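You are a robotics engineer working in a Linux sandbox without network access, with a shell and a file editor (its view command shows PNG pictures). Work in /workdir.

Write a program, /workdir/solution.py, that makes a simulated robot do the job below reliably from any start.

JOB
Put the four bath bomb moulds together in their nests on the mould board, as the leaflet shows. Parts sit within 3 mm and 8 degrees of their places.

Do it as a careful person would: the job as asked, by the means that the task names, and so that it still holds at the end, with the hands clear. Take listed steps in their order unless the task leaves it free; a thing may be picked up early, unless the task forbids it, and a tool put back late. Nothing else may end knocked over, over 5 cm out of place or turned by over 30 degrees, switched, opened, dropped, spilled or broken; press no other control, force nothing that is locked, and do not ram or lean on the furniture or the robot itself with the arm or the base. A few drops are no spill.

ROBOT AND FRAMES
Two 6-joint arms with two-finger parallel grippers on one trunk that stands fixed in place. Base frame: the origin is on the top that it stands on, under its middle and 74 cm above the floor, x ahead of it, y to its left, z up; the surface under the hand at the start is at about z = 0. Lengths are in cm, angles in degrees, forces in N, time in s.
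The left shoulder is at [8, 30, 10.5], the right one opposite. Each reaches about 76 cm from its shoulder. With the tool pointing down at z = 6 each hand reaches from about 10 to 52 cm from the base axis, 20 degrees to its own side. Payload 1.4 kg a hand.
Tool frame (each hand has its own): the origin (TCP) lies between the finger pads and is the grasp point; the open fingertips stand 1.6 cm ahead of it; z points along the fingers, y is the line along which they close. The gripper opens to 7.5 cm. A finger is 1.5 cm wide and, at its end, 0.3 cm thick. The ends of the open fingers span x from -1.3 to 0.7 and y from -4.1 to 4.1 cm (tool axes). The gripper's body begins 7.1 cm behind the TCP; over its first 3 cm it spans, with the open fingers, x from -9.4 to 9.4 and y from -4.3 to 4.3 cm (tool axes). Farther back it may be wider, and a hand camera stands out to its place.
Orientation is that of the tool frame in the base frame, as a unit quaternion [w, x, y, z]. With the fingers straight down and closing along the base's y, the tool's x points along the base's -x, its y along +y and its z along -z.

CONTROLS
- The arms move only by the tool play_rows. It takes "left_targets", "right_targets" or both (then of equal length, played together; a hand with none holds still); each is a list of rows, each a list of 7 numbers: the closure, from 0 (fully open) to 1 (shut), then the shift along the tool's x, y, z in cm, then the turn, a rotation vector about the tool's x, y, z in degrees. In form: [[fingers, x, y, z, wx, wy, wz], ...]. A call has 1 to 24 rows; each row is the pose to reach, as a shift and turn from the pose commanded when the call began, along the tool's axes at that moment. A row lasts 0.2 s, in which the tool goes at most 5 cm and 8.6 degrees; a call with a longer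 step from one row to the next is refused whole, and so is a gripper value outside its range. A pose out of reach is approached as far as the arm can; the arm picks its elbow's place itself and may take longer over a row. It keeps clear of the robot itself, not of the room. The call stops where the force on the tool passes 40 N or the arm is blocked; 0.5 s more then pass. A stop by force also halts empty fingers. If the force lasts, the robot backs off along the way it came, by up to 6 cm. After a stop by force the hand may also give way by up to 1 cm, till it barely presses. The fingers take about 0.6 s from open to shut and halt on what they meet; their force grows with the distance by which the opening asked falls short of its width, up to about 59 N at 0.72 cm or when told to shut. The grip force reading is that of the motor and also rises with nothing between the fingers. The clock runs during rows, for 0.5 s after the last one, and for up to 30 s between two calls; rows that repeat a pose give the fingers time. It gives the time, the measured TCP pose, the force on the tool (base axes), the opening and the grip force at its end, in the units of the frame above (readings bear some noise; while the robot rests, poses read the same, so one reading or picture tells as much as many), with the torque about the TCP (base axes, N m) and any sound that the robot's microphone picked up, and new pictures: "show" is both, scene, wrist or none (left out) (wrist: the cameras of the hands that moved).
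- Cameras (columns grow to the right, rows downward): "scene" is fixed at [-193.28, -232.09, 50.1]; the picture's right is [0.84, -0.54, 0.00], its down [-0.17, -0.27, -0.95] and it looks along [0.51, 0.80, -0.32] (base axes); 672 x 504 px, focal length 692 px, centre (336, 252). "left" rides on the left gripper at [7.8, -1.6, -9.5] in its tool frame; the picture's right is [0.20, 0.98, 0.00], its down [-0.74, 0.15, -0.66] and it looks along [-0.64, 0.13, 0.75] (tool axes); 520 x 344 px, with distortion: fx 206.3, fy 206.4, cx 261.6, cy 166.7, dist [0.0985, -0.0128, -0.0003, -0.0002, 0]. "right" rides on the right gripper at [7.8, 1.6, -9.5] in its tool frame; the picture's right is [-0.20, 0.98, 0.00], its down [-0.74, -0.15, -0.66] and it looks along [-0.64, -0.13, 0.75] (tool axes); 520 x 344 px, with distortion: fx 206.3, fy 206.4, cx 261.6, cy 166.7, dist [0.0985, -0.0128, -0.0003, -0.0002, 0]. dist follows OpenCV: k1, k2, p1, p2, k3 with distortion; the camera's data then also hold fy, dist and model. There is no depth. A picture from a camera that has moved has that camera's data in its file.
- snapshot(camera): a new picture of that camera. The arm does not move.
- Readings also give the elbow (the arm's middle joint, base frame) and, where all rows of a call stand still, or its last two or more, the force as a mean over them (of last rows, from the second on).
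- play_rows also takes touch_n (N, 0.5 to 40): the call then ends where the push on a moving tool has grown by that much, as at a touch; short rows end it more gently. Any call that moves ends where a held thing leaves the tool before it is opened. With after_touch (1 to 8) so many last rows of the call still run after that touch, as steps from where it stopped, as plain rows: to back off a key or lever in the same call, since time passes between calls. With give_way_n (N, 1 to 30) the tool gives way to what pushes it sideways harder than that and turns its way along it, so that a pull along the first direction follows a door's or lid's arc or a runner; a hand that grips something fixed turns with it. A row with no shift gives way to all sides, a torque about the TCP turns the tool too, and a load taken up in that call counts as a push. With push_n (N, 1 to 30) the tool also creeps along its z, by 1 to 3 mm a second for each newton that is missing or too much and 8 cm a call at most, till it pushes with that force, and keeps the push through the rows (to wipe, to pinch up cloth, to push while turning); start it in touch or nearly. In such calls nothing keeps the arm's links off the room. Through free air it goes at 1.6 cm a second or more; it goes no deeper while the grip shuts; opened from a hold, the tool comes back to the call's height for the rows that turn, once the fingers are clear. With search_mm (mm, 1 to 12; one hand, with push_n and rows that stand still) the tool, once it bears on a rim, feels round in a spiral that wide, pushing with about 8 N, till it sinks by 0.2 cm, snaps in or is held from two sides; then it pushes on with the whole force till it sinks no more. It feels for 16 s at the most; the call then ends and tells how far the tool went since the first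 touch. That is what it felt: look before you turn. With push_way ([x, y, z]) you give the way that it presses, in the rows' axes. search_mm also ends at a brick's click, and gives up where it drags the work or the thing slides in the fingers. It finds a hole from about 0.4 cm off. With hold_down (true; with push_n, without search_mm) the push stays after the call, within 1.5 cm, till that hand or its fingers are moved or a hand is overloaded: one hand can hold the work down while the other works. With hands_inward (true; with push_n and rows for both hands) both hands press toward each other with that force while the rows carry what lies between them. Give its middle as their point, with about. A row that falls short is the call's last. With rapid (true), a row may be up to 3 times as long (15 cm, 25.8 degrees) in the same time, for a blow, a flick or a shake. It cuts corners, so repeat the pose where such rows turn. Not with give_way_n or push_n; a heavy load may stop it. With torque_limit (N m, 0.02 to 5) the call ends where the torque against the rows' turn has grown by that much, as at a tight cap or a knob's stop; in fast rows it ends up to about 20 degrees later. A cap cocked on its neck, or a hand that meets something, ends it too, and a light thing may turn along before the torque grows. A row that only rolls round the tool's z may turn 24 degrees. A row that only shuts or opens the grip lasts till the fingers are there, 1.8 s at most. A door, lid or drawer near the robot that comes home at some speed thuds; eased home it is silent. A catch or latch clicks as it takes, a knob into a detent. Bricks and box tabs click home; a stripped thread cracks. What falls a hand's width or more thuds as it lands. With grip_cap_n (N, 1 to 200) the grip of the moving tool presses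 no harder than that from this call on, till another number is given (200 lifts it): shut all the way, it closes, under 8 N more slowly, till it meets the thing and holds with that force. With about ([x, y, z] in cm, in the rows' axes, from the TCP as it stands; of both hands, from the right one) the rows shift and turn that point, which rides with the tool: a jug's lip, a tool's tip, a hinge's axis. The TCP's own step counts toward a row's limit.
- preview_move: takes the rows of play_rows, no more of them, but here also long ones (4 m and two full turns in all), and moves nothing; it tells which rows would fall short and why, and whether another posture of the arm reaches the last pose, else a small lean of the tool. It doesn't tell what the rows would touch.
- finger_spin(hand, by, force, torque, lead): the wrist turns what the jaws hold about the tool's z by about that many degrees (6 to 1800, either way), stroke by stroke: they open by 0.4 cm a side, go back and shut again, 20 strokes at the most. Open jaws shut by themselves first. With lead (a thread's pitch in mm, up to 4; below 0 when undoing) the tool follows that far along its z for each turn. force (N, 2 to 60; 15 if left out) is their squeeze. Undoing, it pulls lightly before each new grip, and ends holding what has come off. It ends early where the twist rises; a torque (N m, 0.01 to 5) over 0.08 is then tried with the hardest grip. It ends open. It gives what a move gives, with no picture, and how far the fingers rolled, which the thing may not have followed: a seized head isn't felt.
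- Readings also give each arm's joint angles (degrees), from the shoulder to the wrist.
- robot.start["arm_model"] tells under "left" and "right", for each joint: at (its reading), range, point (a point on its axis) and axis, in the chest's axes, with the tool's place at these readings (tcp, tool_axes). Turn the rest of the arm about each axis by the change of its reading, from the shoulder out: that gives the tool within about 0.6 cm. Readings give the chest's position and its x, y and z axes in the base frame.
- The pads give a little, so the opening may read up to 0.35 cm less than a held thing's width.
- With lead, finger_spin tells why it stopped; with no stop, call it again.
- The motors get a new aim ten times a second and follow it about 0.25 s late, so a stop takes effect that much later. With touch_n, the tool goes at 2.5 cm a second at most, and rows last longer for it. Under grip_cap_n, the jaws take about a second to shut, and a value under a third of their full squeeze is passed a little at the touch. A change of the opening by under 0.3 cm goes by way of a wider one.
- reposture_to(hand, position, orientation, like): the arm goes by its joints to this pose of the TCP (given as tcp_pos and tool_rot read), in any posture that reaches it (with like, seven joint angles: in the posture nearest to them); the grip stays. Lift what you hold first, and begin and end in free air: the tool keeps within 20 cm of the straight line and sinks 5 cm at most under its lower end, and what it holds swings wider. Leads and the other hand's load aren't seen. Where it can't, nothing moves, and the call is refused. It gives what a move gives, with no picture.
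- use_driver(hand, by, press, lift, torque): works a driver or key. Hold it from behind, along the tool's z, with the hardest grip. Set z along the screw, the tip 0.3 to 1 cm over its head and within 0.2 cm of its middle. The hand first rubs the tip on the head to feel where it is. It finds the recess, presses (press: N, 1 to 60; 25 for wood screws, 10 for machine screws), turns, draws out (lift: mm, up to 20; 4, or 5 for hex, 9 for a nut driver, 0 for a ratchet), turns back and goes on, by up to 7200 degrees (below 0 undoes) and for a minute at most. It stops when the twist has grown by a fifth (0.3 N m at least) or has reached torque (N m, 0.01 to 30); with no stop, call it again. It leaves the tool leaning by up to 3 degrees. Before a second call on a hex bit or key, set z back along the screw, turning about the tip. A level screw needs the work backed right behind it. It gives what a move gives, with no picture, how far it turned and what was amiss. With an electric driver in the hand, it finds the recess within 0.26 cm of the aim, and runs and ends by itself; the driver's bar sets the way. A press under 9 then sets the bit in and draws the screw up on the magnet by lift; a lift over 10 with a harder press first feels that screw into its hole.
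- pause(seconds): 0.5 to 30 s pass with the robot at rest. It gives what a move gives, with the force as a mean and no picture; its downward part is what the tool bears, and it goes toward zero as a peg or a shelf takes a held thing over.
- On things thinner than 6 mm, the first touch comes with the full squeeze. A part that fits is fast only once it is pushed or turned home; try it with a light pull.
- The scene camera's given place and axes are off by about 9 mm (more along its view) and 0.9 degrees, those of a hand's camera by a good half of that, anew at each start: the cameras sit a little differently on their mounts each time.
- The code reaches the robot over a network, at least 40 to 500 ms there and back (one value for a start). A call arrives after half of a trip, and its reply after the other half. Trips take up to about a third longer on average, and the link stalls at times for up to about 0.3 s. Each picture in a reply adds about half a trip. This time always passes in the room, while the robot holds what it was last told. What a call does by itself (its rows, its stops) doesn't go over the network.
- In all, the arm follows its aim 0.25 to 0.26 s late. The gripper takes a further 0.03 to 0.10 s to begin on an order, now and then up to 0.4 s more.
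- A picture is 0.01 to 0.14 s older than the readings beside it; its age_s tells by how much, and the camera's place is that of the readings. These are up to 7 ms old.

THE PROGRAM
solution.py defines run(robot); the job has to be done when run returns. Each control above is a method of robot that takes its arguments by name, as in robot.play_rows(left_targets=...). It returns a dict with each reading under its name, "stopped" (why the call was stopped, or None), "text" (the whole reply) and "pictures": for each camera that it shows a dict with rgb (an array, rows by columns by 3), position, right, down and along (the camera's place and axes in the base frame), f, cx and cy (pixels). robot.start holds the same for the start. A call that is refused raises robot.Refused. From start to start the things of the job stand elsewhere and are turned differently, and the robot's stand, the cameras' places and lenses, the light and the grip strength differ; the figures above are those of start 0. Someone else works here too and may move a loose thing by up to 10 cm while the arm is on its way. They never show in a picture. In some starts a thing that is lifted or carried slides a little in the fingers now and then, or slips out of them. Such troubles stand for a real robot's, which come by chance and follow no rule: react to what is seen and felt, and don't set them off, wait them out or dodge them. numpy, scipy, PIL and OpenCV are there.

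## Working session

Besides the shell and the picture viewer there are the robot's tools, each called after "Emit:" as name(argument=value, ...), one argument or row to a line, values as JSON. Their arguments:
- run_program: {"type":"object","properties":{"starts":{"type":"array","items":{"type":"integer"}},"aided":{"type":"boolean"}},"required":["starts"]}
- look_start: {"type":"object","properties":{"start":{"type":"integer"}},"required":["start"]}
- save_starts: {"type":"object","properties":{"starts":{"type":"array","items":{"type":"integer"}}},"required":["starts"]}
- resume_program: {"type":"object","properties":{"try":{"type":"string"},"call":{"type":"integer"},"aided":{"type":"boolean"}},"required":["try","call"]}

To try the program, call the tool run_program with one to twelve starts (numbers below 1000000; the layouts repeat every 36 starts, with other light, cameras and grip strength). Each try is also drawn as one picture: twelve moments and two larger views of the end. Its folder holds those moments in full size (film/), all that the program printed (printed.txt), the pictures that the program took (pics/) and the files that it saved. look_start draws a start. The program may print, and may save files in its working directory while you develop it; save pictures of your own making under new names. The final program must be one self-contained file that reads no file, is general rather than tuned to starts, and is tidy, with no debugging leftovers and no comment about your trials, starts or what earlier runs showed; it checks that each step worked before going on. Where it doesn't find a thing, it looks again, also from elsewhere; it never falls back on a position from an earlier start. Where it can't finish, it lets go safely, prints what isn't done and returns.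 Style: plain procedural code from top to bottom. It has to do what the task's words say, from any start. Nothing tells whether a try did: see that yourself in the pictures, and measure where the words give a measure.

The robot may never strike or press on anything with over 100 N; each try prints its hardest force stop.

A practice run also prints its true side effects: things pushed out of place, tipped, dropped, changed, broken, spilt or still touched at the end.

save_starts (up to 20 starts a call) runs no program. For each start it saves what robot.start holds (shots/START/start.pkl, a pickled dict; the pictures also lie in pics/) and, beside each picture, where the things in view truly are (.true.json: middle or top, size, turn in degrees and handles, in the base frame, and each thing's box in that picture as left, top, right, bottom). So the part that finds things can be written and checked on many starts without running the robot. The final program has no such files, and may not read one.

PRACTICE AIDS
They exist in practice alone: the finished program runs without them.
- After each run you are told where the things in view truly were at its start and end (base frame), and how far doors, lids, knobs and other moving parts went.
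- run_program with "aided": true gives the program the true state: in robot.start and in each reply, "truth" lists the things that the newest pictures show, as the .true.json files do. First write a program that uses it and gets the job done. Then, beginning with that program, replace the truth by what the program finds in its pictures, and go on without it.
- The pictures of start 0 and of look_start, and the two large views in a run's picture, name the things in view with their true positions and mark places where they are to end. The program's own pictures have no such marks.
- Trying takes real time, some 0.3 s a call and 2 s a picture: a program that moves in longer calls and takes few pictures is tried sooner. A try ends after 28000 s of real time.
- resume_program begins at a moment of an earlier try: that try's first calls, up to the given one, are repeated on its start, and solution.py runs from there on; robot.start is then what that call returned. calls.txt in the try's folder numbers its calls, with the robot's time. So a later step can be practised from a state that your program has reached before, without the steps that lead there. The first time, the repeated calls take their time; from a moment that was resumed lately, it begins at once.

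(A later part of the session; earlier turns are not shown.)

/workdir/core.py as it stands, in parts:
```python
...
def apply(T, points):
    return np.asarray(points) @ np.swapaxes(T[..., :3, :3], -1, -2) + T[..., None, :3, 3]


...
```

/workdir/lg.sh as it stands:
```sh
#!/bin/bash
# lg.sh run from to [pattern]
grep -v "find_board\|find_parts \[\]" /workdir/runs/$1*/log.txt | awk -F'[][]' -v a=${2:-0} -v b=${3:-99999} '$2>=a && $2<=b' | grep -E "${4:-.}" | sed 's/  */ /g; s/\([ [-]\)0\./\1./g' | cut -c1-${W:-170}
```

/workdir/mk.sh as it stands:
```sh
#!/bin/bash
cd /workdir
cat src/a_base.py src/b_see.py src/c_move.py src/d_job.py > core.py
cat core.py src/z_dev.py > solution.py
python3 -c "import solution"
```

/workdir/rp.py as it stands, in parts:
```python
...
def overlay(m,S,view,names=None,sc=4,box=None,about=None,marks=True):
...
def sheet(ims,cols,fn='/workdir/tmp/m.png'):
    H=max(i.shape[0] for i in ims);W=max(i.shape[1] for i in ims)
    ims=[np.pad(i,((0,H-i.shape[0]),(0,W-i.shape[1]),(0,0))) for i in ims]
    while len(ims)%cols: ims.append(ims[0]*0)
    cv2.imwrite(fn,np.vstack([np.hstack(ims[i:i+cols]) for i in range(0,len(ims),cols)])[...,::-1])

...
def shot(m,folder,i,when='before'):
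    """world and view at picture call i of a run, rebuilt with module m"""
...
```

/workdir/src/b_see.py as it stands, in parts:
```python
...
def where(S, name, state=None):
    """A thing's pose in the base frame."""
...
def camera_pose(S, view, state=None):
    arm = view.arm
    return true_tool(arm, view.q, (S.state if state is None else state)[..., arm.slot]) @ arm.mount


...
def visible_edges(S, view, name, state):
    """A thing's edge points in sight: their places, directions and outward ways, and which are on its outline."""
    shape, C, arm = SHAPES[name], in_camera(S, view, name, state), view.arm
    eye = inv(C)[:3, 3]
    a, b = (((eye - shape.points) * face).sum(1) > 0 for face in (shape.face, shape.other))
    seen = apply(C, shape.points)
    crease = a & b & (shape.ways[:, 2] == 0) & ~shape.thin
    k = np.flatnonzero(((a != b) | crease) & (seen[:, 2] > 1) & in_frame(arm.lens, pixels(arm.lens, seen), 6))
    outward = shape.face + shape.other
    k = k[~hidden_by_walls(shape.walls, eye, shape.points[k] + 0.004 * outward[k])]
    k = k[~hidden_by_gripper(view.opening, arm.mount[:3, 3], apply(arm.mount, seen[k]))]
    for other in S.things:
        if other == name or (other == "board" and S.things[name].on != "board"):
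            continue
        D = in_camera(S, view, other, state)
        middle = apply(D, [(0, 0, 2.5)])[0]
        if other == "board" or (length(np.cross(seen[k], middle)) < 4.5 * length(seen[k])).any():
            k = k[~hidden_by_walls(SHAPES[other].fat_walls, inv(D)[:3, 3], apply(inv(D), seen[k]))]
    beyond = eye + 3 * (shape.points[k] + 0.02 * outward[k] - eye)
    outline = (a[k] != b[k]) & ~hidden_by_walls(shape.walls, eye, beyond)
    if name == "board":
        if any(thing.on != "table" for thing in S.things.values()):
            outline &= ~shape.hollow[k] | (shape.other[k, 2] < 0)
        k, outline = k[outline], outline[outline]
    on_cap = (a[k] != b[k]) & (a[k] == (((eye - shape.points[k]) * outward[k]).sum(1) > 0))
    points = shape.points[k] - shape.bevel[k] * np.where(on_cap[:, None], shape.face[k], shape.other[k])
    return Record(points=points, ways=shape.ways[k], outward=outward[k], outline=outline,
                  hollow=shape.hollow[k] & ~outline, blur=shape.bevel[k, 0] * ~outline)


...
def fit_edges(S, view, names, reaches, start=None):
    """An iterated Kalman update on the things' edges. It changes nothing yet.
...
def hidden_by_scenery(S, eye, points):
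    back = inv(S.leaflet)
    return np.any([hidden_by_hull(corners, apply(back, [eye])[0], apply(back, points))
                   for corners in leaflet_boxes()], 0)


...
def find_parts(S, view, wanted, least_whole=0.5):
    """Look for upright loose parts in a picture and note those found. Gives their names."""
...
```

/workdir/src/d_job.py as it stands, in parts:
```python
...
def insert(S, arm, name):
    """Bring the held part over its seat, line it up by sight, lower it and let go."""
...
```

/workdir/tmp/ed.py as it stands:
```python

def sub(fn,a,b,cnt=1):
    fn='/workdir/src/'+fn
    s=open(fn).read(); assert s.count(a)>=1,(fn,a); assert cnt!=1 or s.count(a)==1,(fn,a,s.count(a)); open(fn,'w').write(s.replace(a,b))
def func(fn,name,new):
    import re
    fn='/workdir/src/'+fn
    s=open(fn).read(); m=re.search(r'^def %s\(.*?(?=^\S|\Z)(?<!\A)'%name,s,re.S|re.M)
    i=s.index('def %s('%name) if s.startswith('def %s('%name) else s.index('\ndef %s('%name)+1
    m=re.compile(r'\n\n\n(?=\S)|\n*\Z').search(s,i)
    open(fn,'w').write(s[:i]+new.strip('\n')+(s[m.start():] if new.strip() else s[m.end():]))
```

Emit:
run_program(
  starts=[46,65,71,40,63,68],
  aided=true,
)

```text
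start 46: the program ran to its end; ended at 596 s after 341 calls; force stops 0; side effects: none; picture: runs/019_start46/film.png
truly, at the start (base frame, cm): mould board middle [33.4, -29.0, 0.9], turned -90.0 degrees; heart mould base middle [16.1, 1.4, 0.7], turned -4.0 degrees; heart mould sleeve middle [49.8, -56.7, 2.2], turned 121.0 degrees; heart mould plunger middle [32.6, -46.6, 3.1], turned -86.0 degrees; star mould base middle [9.0, -51.3, 0.7], turned -33.0 degrees; star mould sleeve middle [18.9, -7.0, 2.2], turned 71.0 degrees; star mould plunger middle [57.5, -2.4, 2.7], turned -124.0 degrees; round mould cup middle [27.2, 11.2, 2.2], turned -1.0 degrees; round mould plunger middle [34.6, -59.5, 3.1], turned 0.0 degrees; hexagon mould cup middle [16.8, -42.7, 2.2], turned -83.0 degrees; hexagon mould plunger middle [10.0, -18.3, 2.7], turned -102.0 degrees; blue hose plug middle [37.2, 29.5, 4.5], turned -90.0 degrees; red hose plug middle [37.2, 34.0, 4.5], turned -90.0 degrees; blue air hose middle [27.6, 25.5, 1.5]; blue hose plug middle [37.2, 21.5, 4.5], turned -90.0 degrees; yellow hose plug middle [37.2, 38.5, 4.5], turned -90.0 degrees
truly, at the end (base frame, cm): mould board middle [33.4, -29.0, 0.9], turned -90.0 degrees; heart mould sleeve middle [37.5, -24.7, 3.4], turned -90.0 degrees; heart mould plunger middle [37.5, -24.7, 5.3], turned -90.0 degrees; star mould sleeve middle [37.8, -33.2, 3.4], turned -18.0 degrees; star mould plunger middle [37.9, -33.3, 5.3], turned -91.0 degrees; round mould cup middle [29.4, -24.6, 3.4], turned -2.0 degrees; round mould plunger middle [29.4, -24.6, 5.3], turned 59.0 degrees; hexagon mould cup middle [29.3, -33.3, 3.4], turned -30.0 degrees; plunger pan middle [32.4, -52.5, 0.6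], turned -90.0 degrees; blue air hose middle [27.6, 25.5, 1.5]; bath bomb press middle [47.1, 38.0, 14.4], turned -90.0 degrees; divider pan middle [33.4, -54.0, -11.3], turned -90.0 degrees; mould leaflet middle [52.9, -29.0, 13.3], turned -90.0 degrees
All four moulds are put together.

done 10 calls 341 real 840 cpu 73

start 65: the program ran to its end; ended at 545 s after 327 calls; force stops 0; side effects: none; picture: runs/019_start65/film.png
truly, at the start (base frame, cm): mould board middle [32.3, -30.2, 0.9], turned -86.0 degrees; heart mould sleeve middle [20.7, -69.1, 2.2], turned 92.0 degrees; heart mould plunger middle [6.8, -47.1, 2.7], turned -99.0 degrees; star mould sleeve middle [56.8, 1.7, 2.2], turned 37.0 degrees; star mould plunger middle [37.5, 2.6, 3.1], turned -27.0 degrees; round mould cup middle [27.8, -7.6, 2.6], turned -121.0 degrees; round mould plunger middle [15.7, -44.0, 2.7], turned 115.0 degrees; hexagon mould cup middle [45.4, -63.5, 2.2], turned -40.0 degrees; blue hose plug middle [37.2, 29.5, 4.5], turned -90.0 degrees; red hose plug middle [37.2, 34.0, 4.5], turned -90.0 degrees; blue air hose middle [27.6, 25.5, 1.5]; blue hose plug middle [37.2, 21.5, 4.5], turned -90.0 degrees; mould leaflet middle [52.9, -29.0, 13.3], turned -90.0 degrees; yellow hose plug middle [37.2, 38.5, 4.5], turned -90.0 degrees; red air hose middle [24.1, 25.0, 1.1]; red hose plug middle [37.2, 16.0, 4.5], turned -90.0 degrees
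truly, at the end (base frame, cm): mould board middle [32.3, -30.3, 0.9], turned -86.0 degrees; heart mould base middle [36.3, -25.7, 1.9], turned -86.0 degrees; heart mould sleeve middle [36.3, -25.6, 3.4], turned -87.0 degrees; star mould base middle [37.1, -34.2, 1.9], turned -86.0 degrees; star mould sleeve middle [36.9, -34.1, 3.4], turned -14.0 degrees; star mould plunger middle [37.0, -34.2, 5.3], turned -86.0 degrees; round mould cup middle [28.0, -26.3, 3.4], turned -116.0 degrees; round mould plunger middle [28.0, -26.3, 5.3], turned -150.0 degrees; hexagon mould cup middle [28.7, -34.8, 3.4], turned -26.0 degrees; hexagon mould plunger middle [28.7, -34.8, 5.3], turned -146.0 degrees; plunger pan middle [32.4, -52.5, 0.6], turned -90.0 degrees; red air hose middle [24.1, 25.0, 1.1]; blue air hose middle [27.6, 25.5, 1.5]; bath bomb press middle [47.1, 38.0, 14.4], turned -90.0 degrees; blue hose plug middle [37.2, 21.5, 4.5], turned -90.0 degrees; divider pan middle [33.4, -54.0, -11.3], turned -90.0 degrees
All four moulds are put together.

done 10 calls 327 real 790 cpu 66

start 71: the program ran to its end; ended at 673 s after 379 calls; force stops 0; side effects: none; picture: runs/019_start71/film.png
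truly, at the start (base frame, cm): mould board middle [33.4, 11.0, 0.9], turned -90.0 degrees; heart mould plunger middle [34.2, -30.4, 2.7], turned 76.0 degrees; star mould base middle [50.3, -15.4, 0.7], turned -117.0 degrees; star mould sleeve middle [28.3, 32.2, 2.6], turned 151.0 degrees; star mould plunger middle [38.1, 27.6, 3.1], turned -110.0 degrees; round mould cup middle [49.8, 36.9, 2.2], turned 92.0 degrees; round mould plunger middle [13.0, -17.9, 2.7], turned -62.0 degrees; hexagon mould cup middle [38.0, -19.3, 2.6], turned -75.0 degrees; hexagon mould plunger middle [17.3, 25.3, 2.7], turned 149.0 degrees; sleeve pan middle [32.4, 34.5, 0.6], turned -90.0 degrees; plunger pan middle [32.4, -12.5, 0.6], turned -90.0 degrees; mould leaflet middle [52.9, 11.0, 13.3], turned -90.0 degrees; red hose plug middle [37.2, 56.0, 4.5], turned -90.0 degrees; blue hose plug middle [37.2, 61.5, 4.5], turned -90.0 degrees; blue air hose middle [27.6, 65.5, 1.5]; red air hose middle [24.1, 65.0, 1.1]
truly, at the end (base frame, cm): mould board middle [33.4, 11.0, 0.9], turned -90.0 degrees; heart mould sleeve middle [37.5, 15.2, 3.4], turned -90.0 degrees; heart mould plunger middle [37.5, 15.2, 5.3], turned -90.0 degrees; star mould sleeve middle [37.6, 6.7, 3.4], turned 126.0 degrees; star mould plunger middle [37.7, 6.7, 5.3], turned -162.0 degrees; round mould cup middle [29.4, 15.3, 3.4], turned 2.0 degrees; round mould plunger middle [29.4, 15.4, 5.3], turned 28.0 degrees; hexagon mould cup middle [29.3, 6.7, 3.4], turned -90.0 degrees; hexagon mould plunger middle [29.4, 6.8, 5.3], turned 90.0 degrees; red hose plug middle [37.2, 56.0, 4.5], turned -90.0 degrees; red air hose middle [24.1, 65.0, 1.1]; sleeve pan middle [32.4, 34.5, 0.6], turned -90.0 degrees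; blue air hose middle [27.6, 65.5, 1.5]; blue hose plug middle [37.2, 61.5, 4.5], turned -90.0 degrees; blue hose plug middle [37.2, 69.5, 4.5], turned -90.0 degrees; red hose plug middle [37.2, 74.0, 4.5], turned -90.0 degrees
All four moulds are put together.

done 10 calls 379 real 943 cpu 72

start 40: the program ran to its end; ended at 679 s after 356 calls; force stops 0; side effects: none; picture: runs/019_start40/film.png
truly, at the start (base frame, cm): mould board middle [33.4, 16.0, 0.9], turned -90.0 degrees; heart mould sleeve middle [22.0, -25.7, 2.2], turned 48.0 degrees; heart mould plunger middle [36.5, -5.5, 3.1], turned 87.0 degrees; star mould base middle [32.2, -12.8, 1.1], turned 53.0 degrees; star mould sleeve middle [29.4, 34.3, 2.6], turned 125.0 degrees; star mould plunger middle [30.0, 45.3, 3.1], turned -137.0 degrees; round mould cup middle [50.4, 47.3, 2.2], turned -125.0 degrees; round mould plunger middle [49.7, -19.8, 2.7], turned -57.0 degrees; hexagon mould cup middle [52.7, -11.6, 2.2], turned 86.0 degrees; hexagon mould plunger middle [18.4, 20.7, 2.7], turned -111.0 degrees; sleeve pan middle [32.4, 39.5, 0.6], turned -90.0 degrees; mould leaflet middle [52.9, 16.0, 13.3], turned -90.0 degrees; plunger pan middle [31.7, -6.9, 0.6], turned -93.0 degrees
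truly, at the end (base frame, cm): mould board middle [33.4, 16.0, 0.9], turned -90.0 degrees; heart mould sleeve middle [37.5, 20.4, 3.4], turned -90.0 degrees; heart mould plunger middle [37.5, 20.4, 5.3], turned -90.0 degrees; star mould sleeve middle [37.6, 11.6, 3.4], turned 126.0 degrees; star mould plunger middle [37.6, 11.6, 5.3], turned 126.0 degrees; round mould cup middle [29.4, 20.3, 3.4], turned -154.0 degrees; round mould plunger middle [29.3, 20.3, 5.3], turned 6.0 degrees; hexagon mould cup middle [29.4, 11.7, 3.4], turned 31.0 degrees; hexagon mould plunger middle [29.5, 11.8, 5.3], turned -148.0 degrees; sleeve pan middle [32.4, 39.5, 0.6], turned -90.0 degrees; red hose plug middle [37.2, 61.0, 4.5], turned -90.0 degrees; blue hose plug middle [37.2, 66.5, 4.5], turned -90.0 degrees
All four moulds are put together.
[51] MOVED star mould base [32.2, -12.8, 1.1] 53.0 -> [27.8, -9.7, 1.1] 67.0 0
done 10 calls 356 real 905 cpu 68

start 63: the program ran to its end; ended at 732 s after 404 calls; force stops 0; side effects: none; picture: runs/019_start63/film.png
truly, at the start (base frame, cm): mould board middle [33.4, 1.0, 0.9], turned -90.0 degrees; heart mould base middle [29.8, 21.5, 1.1], turned -34.0 degrees; heart mould sleeve middle [25.3, -38.4, 2.2], turned 75.0 degrees; heart mould plunger middle [51.9, -26.1, 2.7], turned 68.0 degrees; star mould base middle [5.6, -13.5, 0.7], turned -121.0 degrees; star mould sleeve middle [7.4, 14.6, 2.2], turned -178.0 degrees; star mould plunger middle [18.5, 40.0, 2.7], turned 11.0 degrees; round mould cup middle [38.0, 31.3, 2.6], turned -90.0 degrees; round mould plunger middle [44.7, -40.3, 2.7], turned -91.0 degrees; hexagon mould cup middle [38.0, -29.3, 2.6], turned -75.0 degrees; hexagon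 mould plunger middle [15.6, -1.5, 2.7], turned -57.0 degrees; sleeve pan middle [32.4, 24.5, 0.6], turned -90.0 degrees; plunger pan middle [32.4, -22.5, 0.6], turned -90.0 degrees; red hose plug middle [37.2, 46.0, 4.5], turned -90.0 degrees; blue hose plug middle [37.2, 51.5, 4.5], turned -90.0 degrees; blue air hose middle [27.6, 55.5, 1.5]
truly, at the end (base frame, cm): mould board middle [33.4, 1.0, 0.9], turned -90.0 degrees; heart mould sleeve middle [37.6, 5.2, 3.4], turned -90.0 degrees; heart mould plunger middle [37.6, 5.2, 5.3], turned -90.0 degrees; star mould sleeve middle [37.8, -3.5, 3.4], turned -162.0 degrees; star mould plunger middle [37.9, -3.4, 5.3], turned -89.0 degrees; round mould cup middle [29.4, 5.3, 3.4], turned -122.0 degrees; round mould plunger middle [29.4, 5.3, 5.3], turned -32.0 degrees; hexagon mould cup middle [29.5, -3.3, 3.4], turned -30.0 degrees; hexagon mould plunger middle [29.5, -3.3, 5.3], turned -89.0 degrees; red air hose middle [24.1, 55.0, 1.1]; blue air hose middle [27.6, 55.5, 1.5]; red hose plug middle [37.2, 46.0, 4.5], turned -90.0 degrees; blue hose plug middle [37.2, 51.5, 4.5], turned -90.0 degrees; blue hose plug middle [37.2, 59.5, 4.5], turned -90.0 degrees; red hose plug middle [37.2, 64.0, 4.5], turned -90.0 degrees; yellow air hose middle [26.4, 72.5, 1.4]
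star base: the right arm stopped: it fell short
star sleeve: the left arm would come too near the robot's body
All four moulds are put together.

done 10 calls 404 real 992 cpu 76

start 68: the program ran to its end; ended at 759 s after 405 calls; force stops 0; side effects: none; picture: runs/019_start68/film.png
truly, at the start (base frame, cm): mould board middle [33.4, 11.0, 0.9], turned -90.0 degrees; heart mould base middle [35.7, 27.2, 1.1], turned -59.0 degrees; heart mould sleeve middle [48.7, -16.8, 2.2], turned 79.0 degrees; heart mould plunger middle [37.7, -9.5, 3.1], turned -140.0 degrees; star mould base middle [13.3, -12.5, 0.7], turned 2.0 degrees; star mould sleeve middle [28.1, 33.3, 2.6], turned -7.0 degrees; star mould plunger middle [16.1, 13.1, 2.7], turned 71.0 degrees; round mould cup middle [15.6, 29.2, 2.2], turned -111.0 degrees; round mould plunger middle [16.8, 3.7, 2.7], turned 151.0 degrees; hexagon mould cup middle [27.0, -17.6, 2.6], turned -10.0 degrees; hexagon mould plunger middle [24.9, 51.4, 2.7], turned 66.0 degrees; sleeve pan middle [32.4, 34.5, 0.6], turned -90.0 degrees; plunger pan middle [32.1, -16.3, 0.6], turned -90.0 degrees; mould leaflet middle [52.9, 11.0, 13.3], turned -90.0 degrees; red hose plug middle [37.2, 56.0, 4.5], turned -90.0 degrees; blue hose plug middle [37.2, 61.5, 4.5], turned -90.0 degrees
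truly, at the end (base frame, cm): mould board middle [33.4, 11.0, 0.9], turned -90.0 degrees; heart mould sleeve middle [37.6, 15.3, 3.4], turned -90.0 degrees; heart mould plunger middle [37.6, 15.2, 5.3], turned -90.0 degrees; star mould sleeve middle [37.8, 6.8, 3.4], turned -18.0 degrees; star mould plunger middle [37.7, 6.8, 5.3], turned 54.0 degrees; round mould cup middle [29.5, 15.3, 3.4], turned 162.0 degrees; round mould plunger middle [29.5, 15.3, 5.3], turned -162.0 degrees; hexagon mould cup middle [29.4, 6.7, 3.4], turned 29.0 degrees; hexagon mould plunger middle [29.4, 6.8, 5.3], turned -30.0 degrees; red hose plug middle [37.2, 56.0, 4.5], turned -90.0 degrees; red air hose middle [24.1, 65.0, 1.1]; blue air hose middle [27.6, 65.5, 1.5]; sleeve pan middle [32.4, 34.5, 0.6], turned -90.0 degrees; blue hose plug middle [37.2, 61.5, 4.5], turned -90.0 degrees; blue hose plug middle [37.2, 69.5, 4.5], turned -90.0 degrees; red hose plug middle [37.2, 74.0, 4.5], turned -90.0 degrees
hexagon cup: the right arm stopped: stopped in row 14 (right hand): the held thing left the tool; the commanded pose is now the measured one
round cup: the left arm would come too near the robot's body
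round plunger: lost sight of the round plunger
All four moulds are put together.
[52] MOVED round mould plunger [16.8, 3.7, 2.7] 151.0 -> [11.1, 6.9, 2.7] 152.0 0
[190] STOPPED stopped in row 14 (right hand): the held thing left the tool; the commanded pose is now the measured one
done 10 calls 405 real 1036 cpu 94
```

```bash
cd /workdir && export OMP_NUM_THREADS=1 OPENBLAS_NUM_THREADS=1; python3 chk.py runs/019_*
```

```text
runs/019_start40 Fmax (5.9, 280) | stab 0.02/0.0/0 heab 0.09/0.0/0 T1 stas 0.06/0.0/0 heas 0.15/0.0/0 hexc 0.03/0.0/1 rouc 0.04/0.0/-0 hexp 0.17/0.0/2 roup 0.07/0.0/0 stap 0.02/0.0/0 heap 0.15/0.0/0
   [51] MOVED star mould base [32.2, -12.8, 1.1] 53.0 -> [27.8, -9.7, 1.1] 67.0 0
   LOW [52] find_parts [('stab', array([28.48, -8.76, .23]), 'err [ .54 1. -.17 2.53]')] s0 stab 71/87 | s634 stab 71/16
   [138] RELEASE .3188881922399853 (array([16. , 3.49, .1 ]), 0, array([72.75, 35.41, 3.77, 36.94, 6.65, .11]))
   [352] SEARCH
   guard 0 pushes 25
runs/019_start46 Fmax (5.7, 282) | stab 0.03/0.0/0 heab 0.03/0.0/0 stas 0.08/0.0/0 heas 0.13/0.0/0 hexc 0.09/0.0/0 rouc 0.10/0.0/-0 hexp 0.15/0.0/-0 roup 0.10/0.0/-0 stap 0.05/0.0/-1 heap 0.13/0.0/0
   [37] SEARCH
   [128] PLAN heart sleeve right cost 4.16 slack 0 polar [-33.86 50.55 3.83 22.79 20.89 .02] theta 21 direct False
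   [137] RELEASE .659084834563477 (array([29.5 , -3.39, .1 ]), 0, array([47.86, 35.94, 3.81, 60.12, 20.53, .26]))
   LOW [140] load heart sleeve w 4.85 s0 heas 97/95 | s5 heas 97/55
   [280] PLAN star plunger right cost 3.19 slack 0 polar [ 28.73 56.21 6.16 -38.67 35.02 .01] theta 35 direct True
   [337] SEARCH
   guard 0 pushes 25
runs/019_start63 Fmax (5.8, 366) | stab 0.06/0.0/1 heab 0.03/0.0/0 stas 0.14/0.0/0 heas 0.11/0.0/0 hexc 0.12/0.0/0 rouc 0.04/0.0/-0 hexp 0.12/0.0/1 roup 0.04/0.0/-0 stap 0.11/0.0/1 heap 0.11/0.0/0
   [47] SEARCH
   [68] TEXT right hand out of reach, approached as far as the arm can: row 4 (row 4: the arm would meet the robot's body; short by .4 cm and .0 degrees)
   [68] TROUBLE Trouble('the right arm stopped: it fell short') 5 ['put_in_place', 'advance', 'pick', 'creep', 'play']
   [135] TROUBLE Trouble("the left arm would come too near the robot's body") 4 ['put_in_place', 'advance', 'pick', 'creep']
   [352] PLAN heart plunger right cost 4.05 slack 0 polar [ 2.48 46.03 5.71 64.45 42.04 .01] theta 42 direct False
   [360] RELEASE .36606136925082294 (array([29.5 , 27.52, .1 ]), 0, array([67.96, 61.35, 5.58, -8.33, 42.32, -.07]))
   [400] SEARCH
   guard 8 pushes 25
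runs/019_start65 Fmax (6.2, 110) | stab 0.11/0.0/0 heab 0.09/0.0/0 stas 0.12/0.0/0 heas 0.14/0.0/-1 hexc 0.14/0.0/0 rouc 0.03/0.0/-0 hexp 0.14/0.0/0 roup 0.03/0.0/-0 stap 0.10/0.0/0 heap 0.11/0.0/0
   [36] SEARCH
   [323] SEARCH
   guard 0 pushes 24
runs/019_start68 Fmax (5.9, 129) | stab 0.12/0.0/0 heab 0.08/0.0/0 stas 0.08/0.0/0 heas 0.03/0.0/0 hexc 0.03/0.0/-1 rouc 0.14/0.0/0 hexp 0.12/0.0/0 roup 0.14/0.0/-0 stap 0.12/0.0/0 heap 0.11/0.0/0
   [52] MOVED round mould plunger [16.8, 3.7, 2.7] 151.0 -> [11.1, 6.9, 2.7] 152.0 0
   [129] PLAN heart sleeve right cost 3.36 slack 0 polar [ 18.15 44.19 3.83 -68.95 6.99 -.03] theta 7 direct False
   [138] RELEASE .31901088577020814 (array([14.5 , -5.47, .1 ]), 0, array([69.98, 26.35, 3.98, 39.09, 6.25, .27]))
   [190] STOPPED stopped in row 14 (right hand): the held thing left the tool; the commanded pose is now the measured one
   [190] TROUBLE Trouble('the right arm stopped: stopped in row 14 (right hand): the held thing left the tool; the commanded pose is now the measured one') 8 ['put_in_place', 'advance', 'insert
   [191] SEARCH
   [204] STANCE True ('table', array([29.96, -1.05, 2.17]), array([.01, .01, 1. ]), 1) s1 hexc 120/19 | s4 hexc 104/25 | s4 hexc 120/38 truth {'centre': [30.3, -1.6, 2.2], 'yaw': .0, 'tilt': 0}
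   [234] PLAN round cup left cost 3.19 slack 0 polar [ -1.94 8.77 4.15 46.93 -10.07 -.05] theta 10 direct True
   [236] TROUBLE Trouble("the left arm would come too near the robot's body") 4 ['put_in_place', 'advance', 'pick', 'creep']
   [239] PLAN round cup left cost 3.80 slack 0 polar [-3.97 8.64 4.1 33.97 -.04 11.96] theta 12 direct True
   [294] TROUBLE Lost('round plunger') 4 ['put_in_place', 'advance', 'pick', 'see_part']
   [294] SEARCH
   [311] STANCE True ('table', array([10.53, 6.95, 3.01]), array([.01, .01, 1. ]), 1) s2 roup 139/28 | s0 roup 143/21 | s4 roup 94/52 truth {'centre': [11.1, 6.9, 2.7], 'yaw': 152.0, 'tilt': 0}
   [400] SEARCH
   guard 1 pushes 25
runs/019_start71 Fmax (4.0, 268) | stab 0.08/0.0/0 heab 0.03/0.0/0 stas 0.07/0.0/0 heas 0.17/0.0/0 hexc 0.09/0.0/0 rouc 0.04/0.0/0 hexp 0.12/0.0/0 roup 0.10/0.0/-0 stap 0.16/0.0/0 heap 0.17/0.0/0
   [46] SEARCH
   LOW [205] find_parts [('rouc', array([49.99, 37.78, -.16]), 'err [ .19 .88 -.16 -. ]')] s5 rouc 98/62 | s8 rouc 98/63
   [335] RELEASE .061839490899897515 (array([16. , 4.97, .1 ]), 0, array([73.73, 35.78, 6.17, 17.3 , 14.9 , .43]))
   LOW [338] load heart plunger w 2.30 s1 heap 119/72 | s2 heap 118/66
   [374] SEARCH
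   guard 0 pushes 25
```

```bash
cd /workdir && export OMP_NUM_THREADS=1; rm -f tmp/m.png; cat > tmp/g2.py <<'E'
import sys; sys.path.insert(0,'/workdir')
import numpy as np, core as m, rp
ims=[]
for F,i,n in (('019_start71',205,'round cup'),('019_start71',338,'heart plunger'),('019_start46',140,'heart sleeve')):
    S,v=rp.shot(m,'runs/'+F,i,'after')
    ims.append(rp.overlay(m,S,v,[n],sc=3,box=400,about=n))
rp.sheet(ims,3)
E
python3 tmp/g2.py; W=200 ./lg.sh 019_start71 200 215
```

```text
[200] obs err [-.11 .19 . -1.47] rel [-.1 .06 . .12 -1.47] s3 board 167/99 stas 65/78 heas 46/84 hexc 84/78
[200] SEATED hexagon cup rel [ .12 -.12 .01 .6 -1.12]
[204] PLAN round cup left cost 2.55 slack 0 polar [ 9.83 44.62 3.79 50.16 6.99 .07] theta 7 direct True
[205] find_parts [('rouc', array([49.99, 37.78, -.16]), 'err [ .19 .88 -.16 -. ]')] s5 rouc 98/62 | s8 rouc 98/63
[207] obs err [ .18 .87 -.15 -. ] s0 rouc 98/57
[212] load round cup w 5.35 s9 rouc 80/32 | s4 rouc 83/40 | s0 rouc 86/72
[215] obs err [-.01 -.02 .1 -. ] rel [-. -.08 4.6 .34 .12] s5 board 83/100 stas 40/97 hexc 48/97 rouc 85/88
```

View /workdir/tmp/m.png

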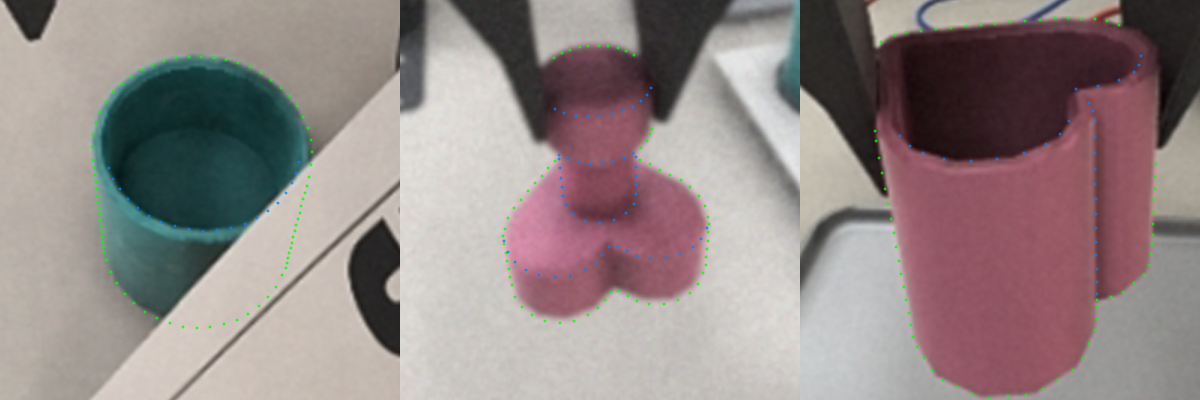

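```bash
cd /workdir/tmp && cat > p92.py <<'E'
from ed import *
sub('b_see.py','''    for other in S.things:
        if other == name or''','''    if name != "board" and S.things[name].on == "table":
        camera = camera_pose(S, view, state)
        k = k[~hidden_by_scenery(S, camera[:3, 3], apply(camera, seen[k]))]
    for other in S.things:
        if other == name or''')
E
python3 p92.py && cd .. && ./mk.sh; export OMP_NUM_THREADS=1; cat > tmp/g3.py <<'E'
import sys; sys.path.insert(0,'/workdir')
import numpy as np, core as m, rp
for i in (205,207):
    S,v=rp.shot(m,'runs/019_start71',i,'before')
    print(m.find_parts(S,v,['round cup']), m.fit_edges(S,v,['round cup'],(3,2,2)).fits, m.where(S,'round cup')[:3,3])
E
python3 tmp/g3.py
```

```text
['round cup'] {'round cup': (59, 0.8983050847457628)} [49.99506288 37.77427116 -0.15498846]
['round cup'] {'round cup': (54, 0.8888888888888888)} [49.98155405 37.77255735 -0.15478028]
```

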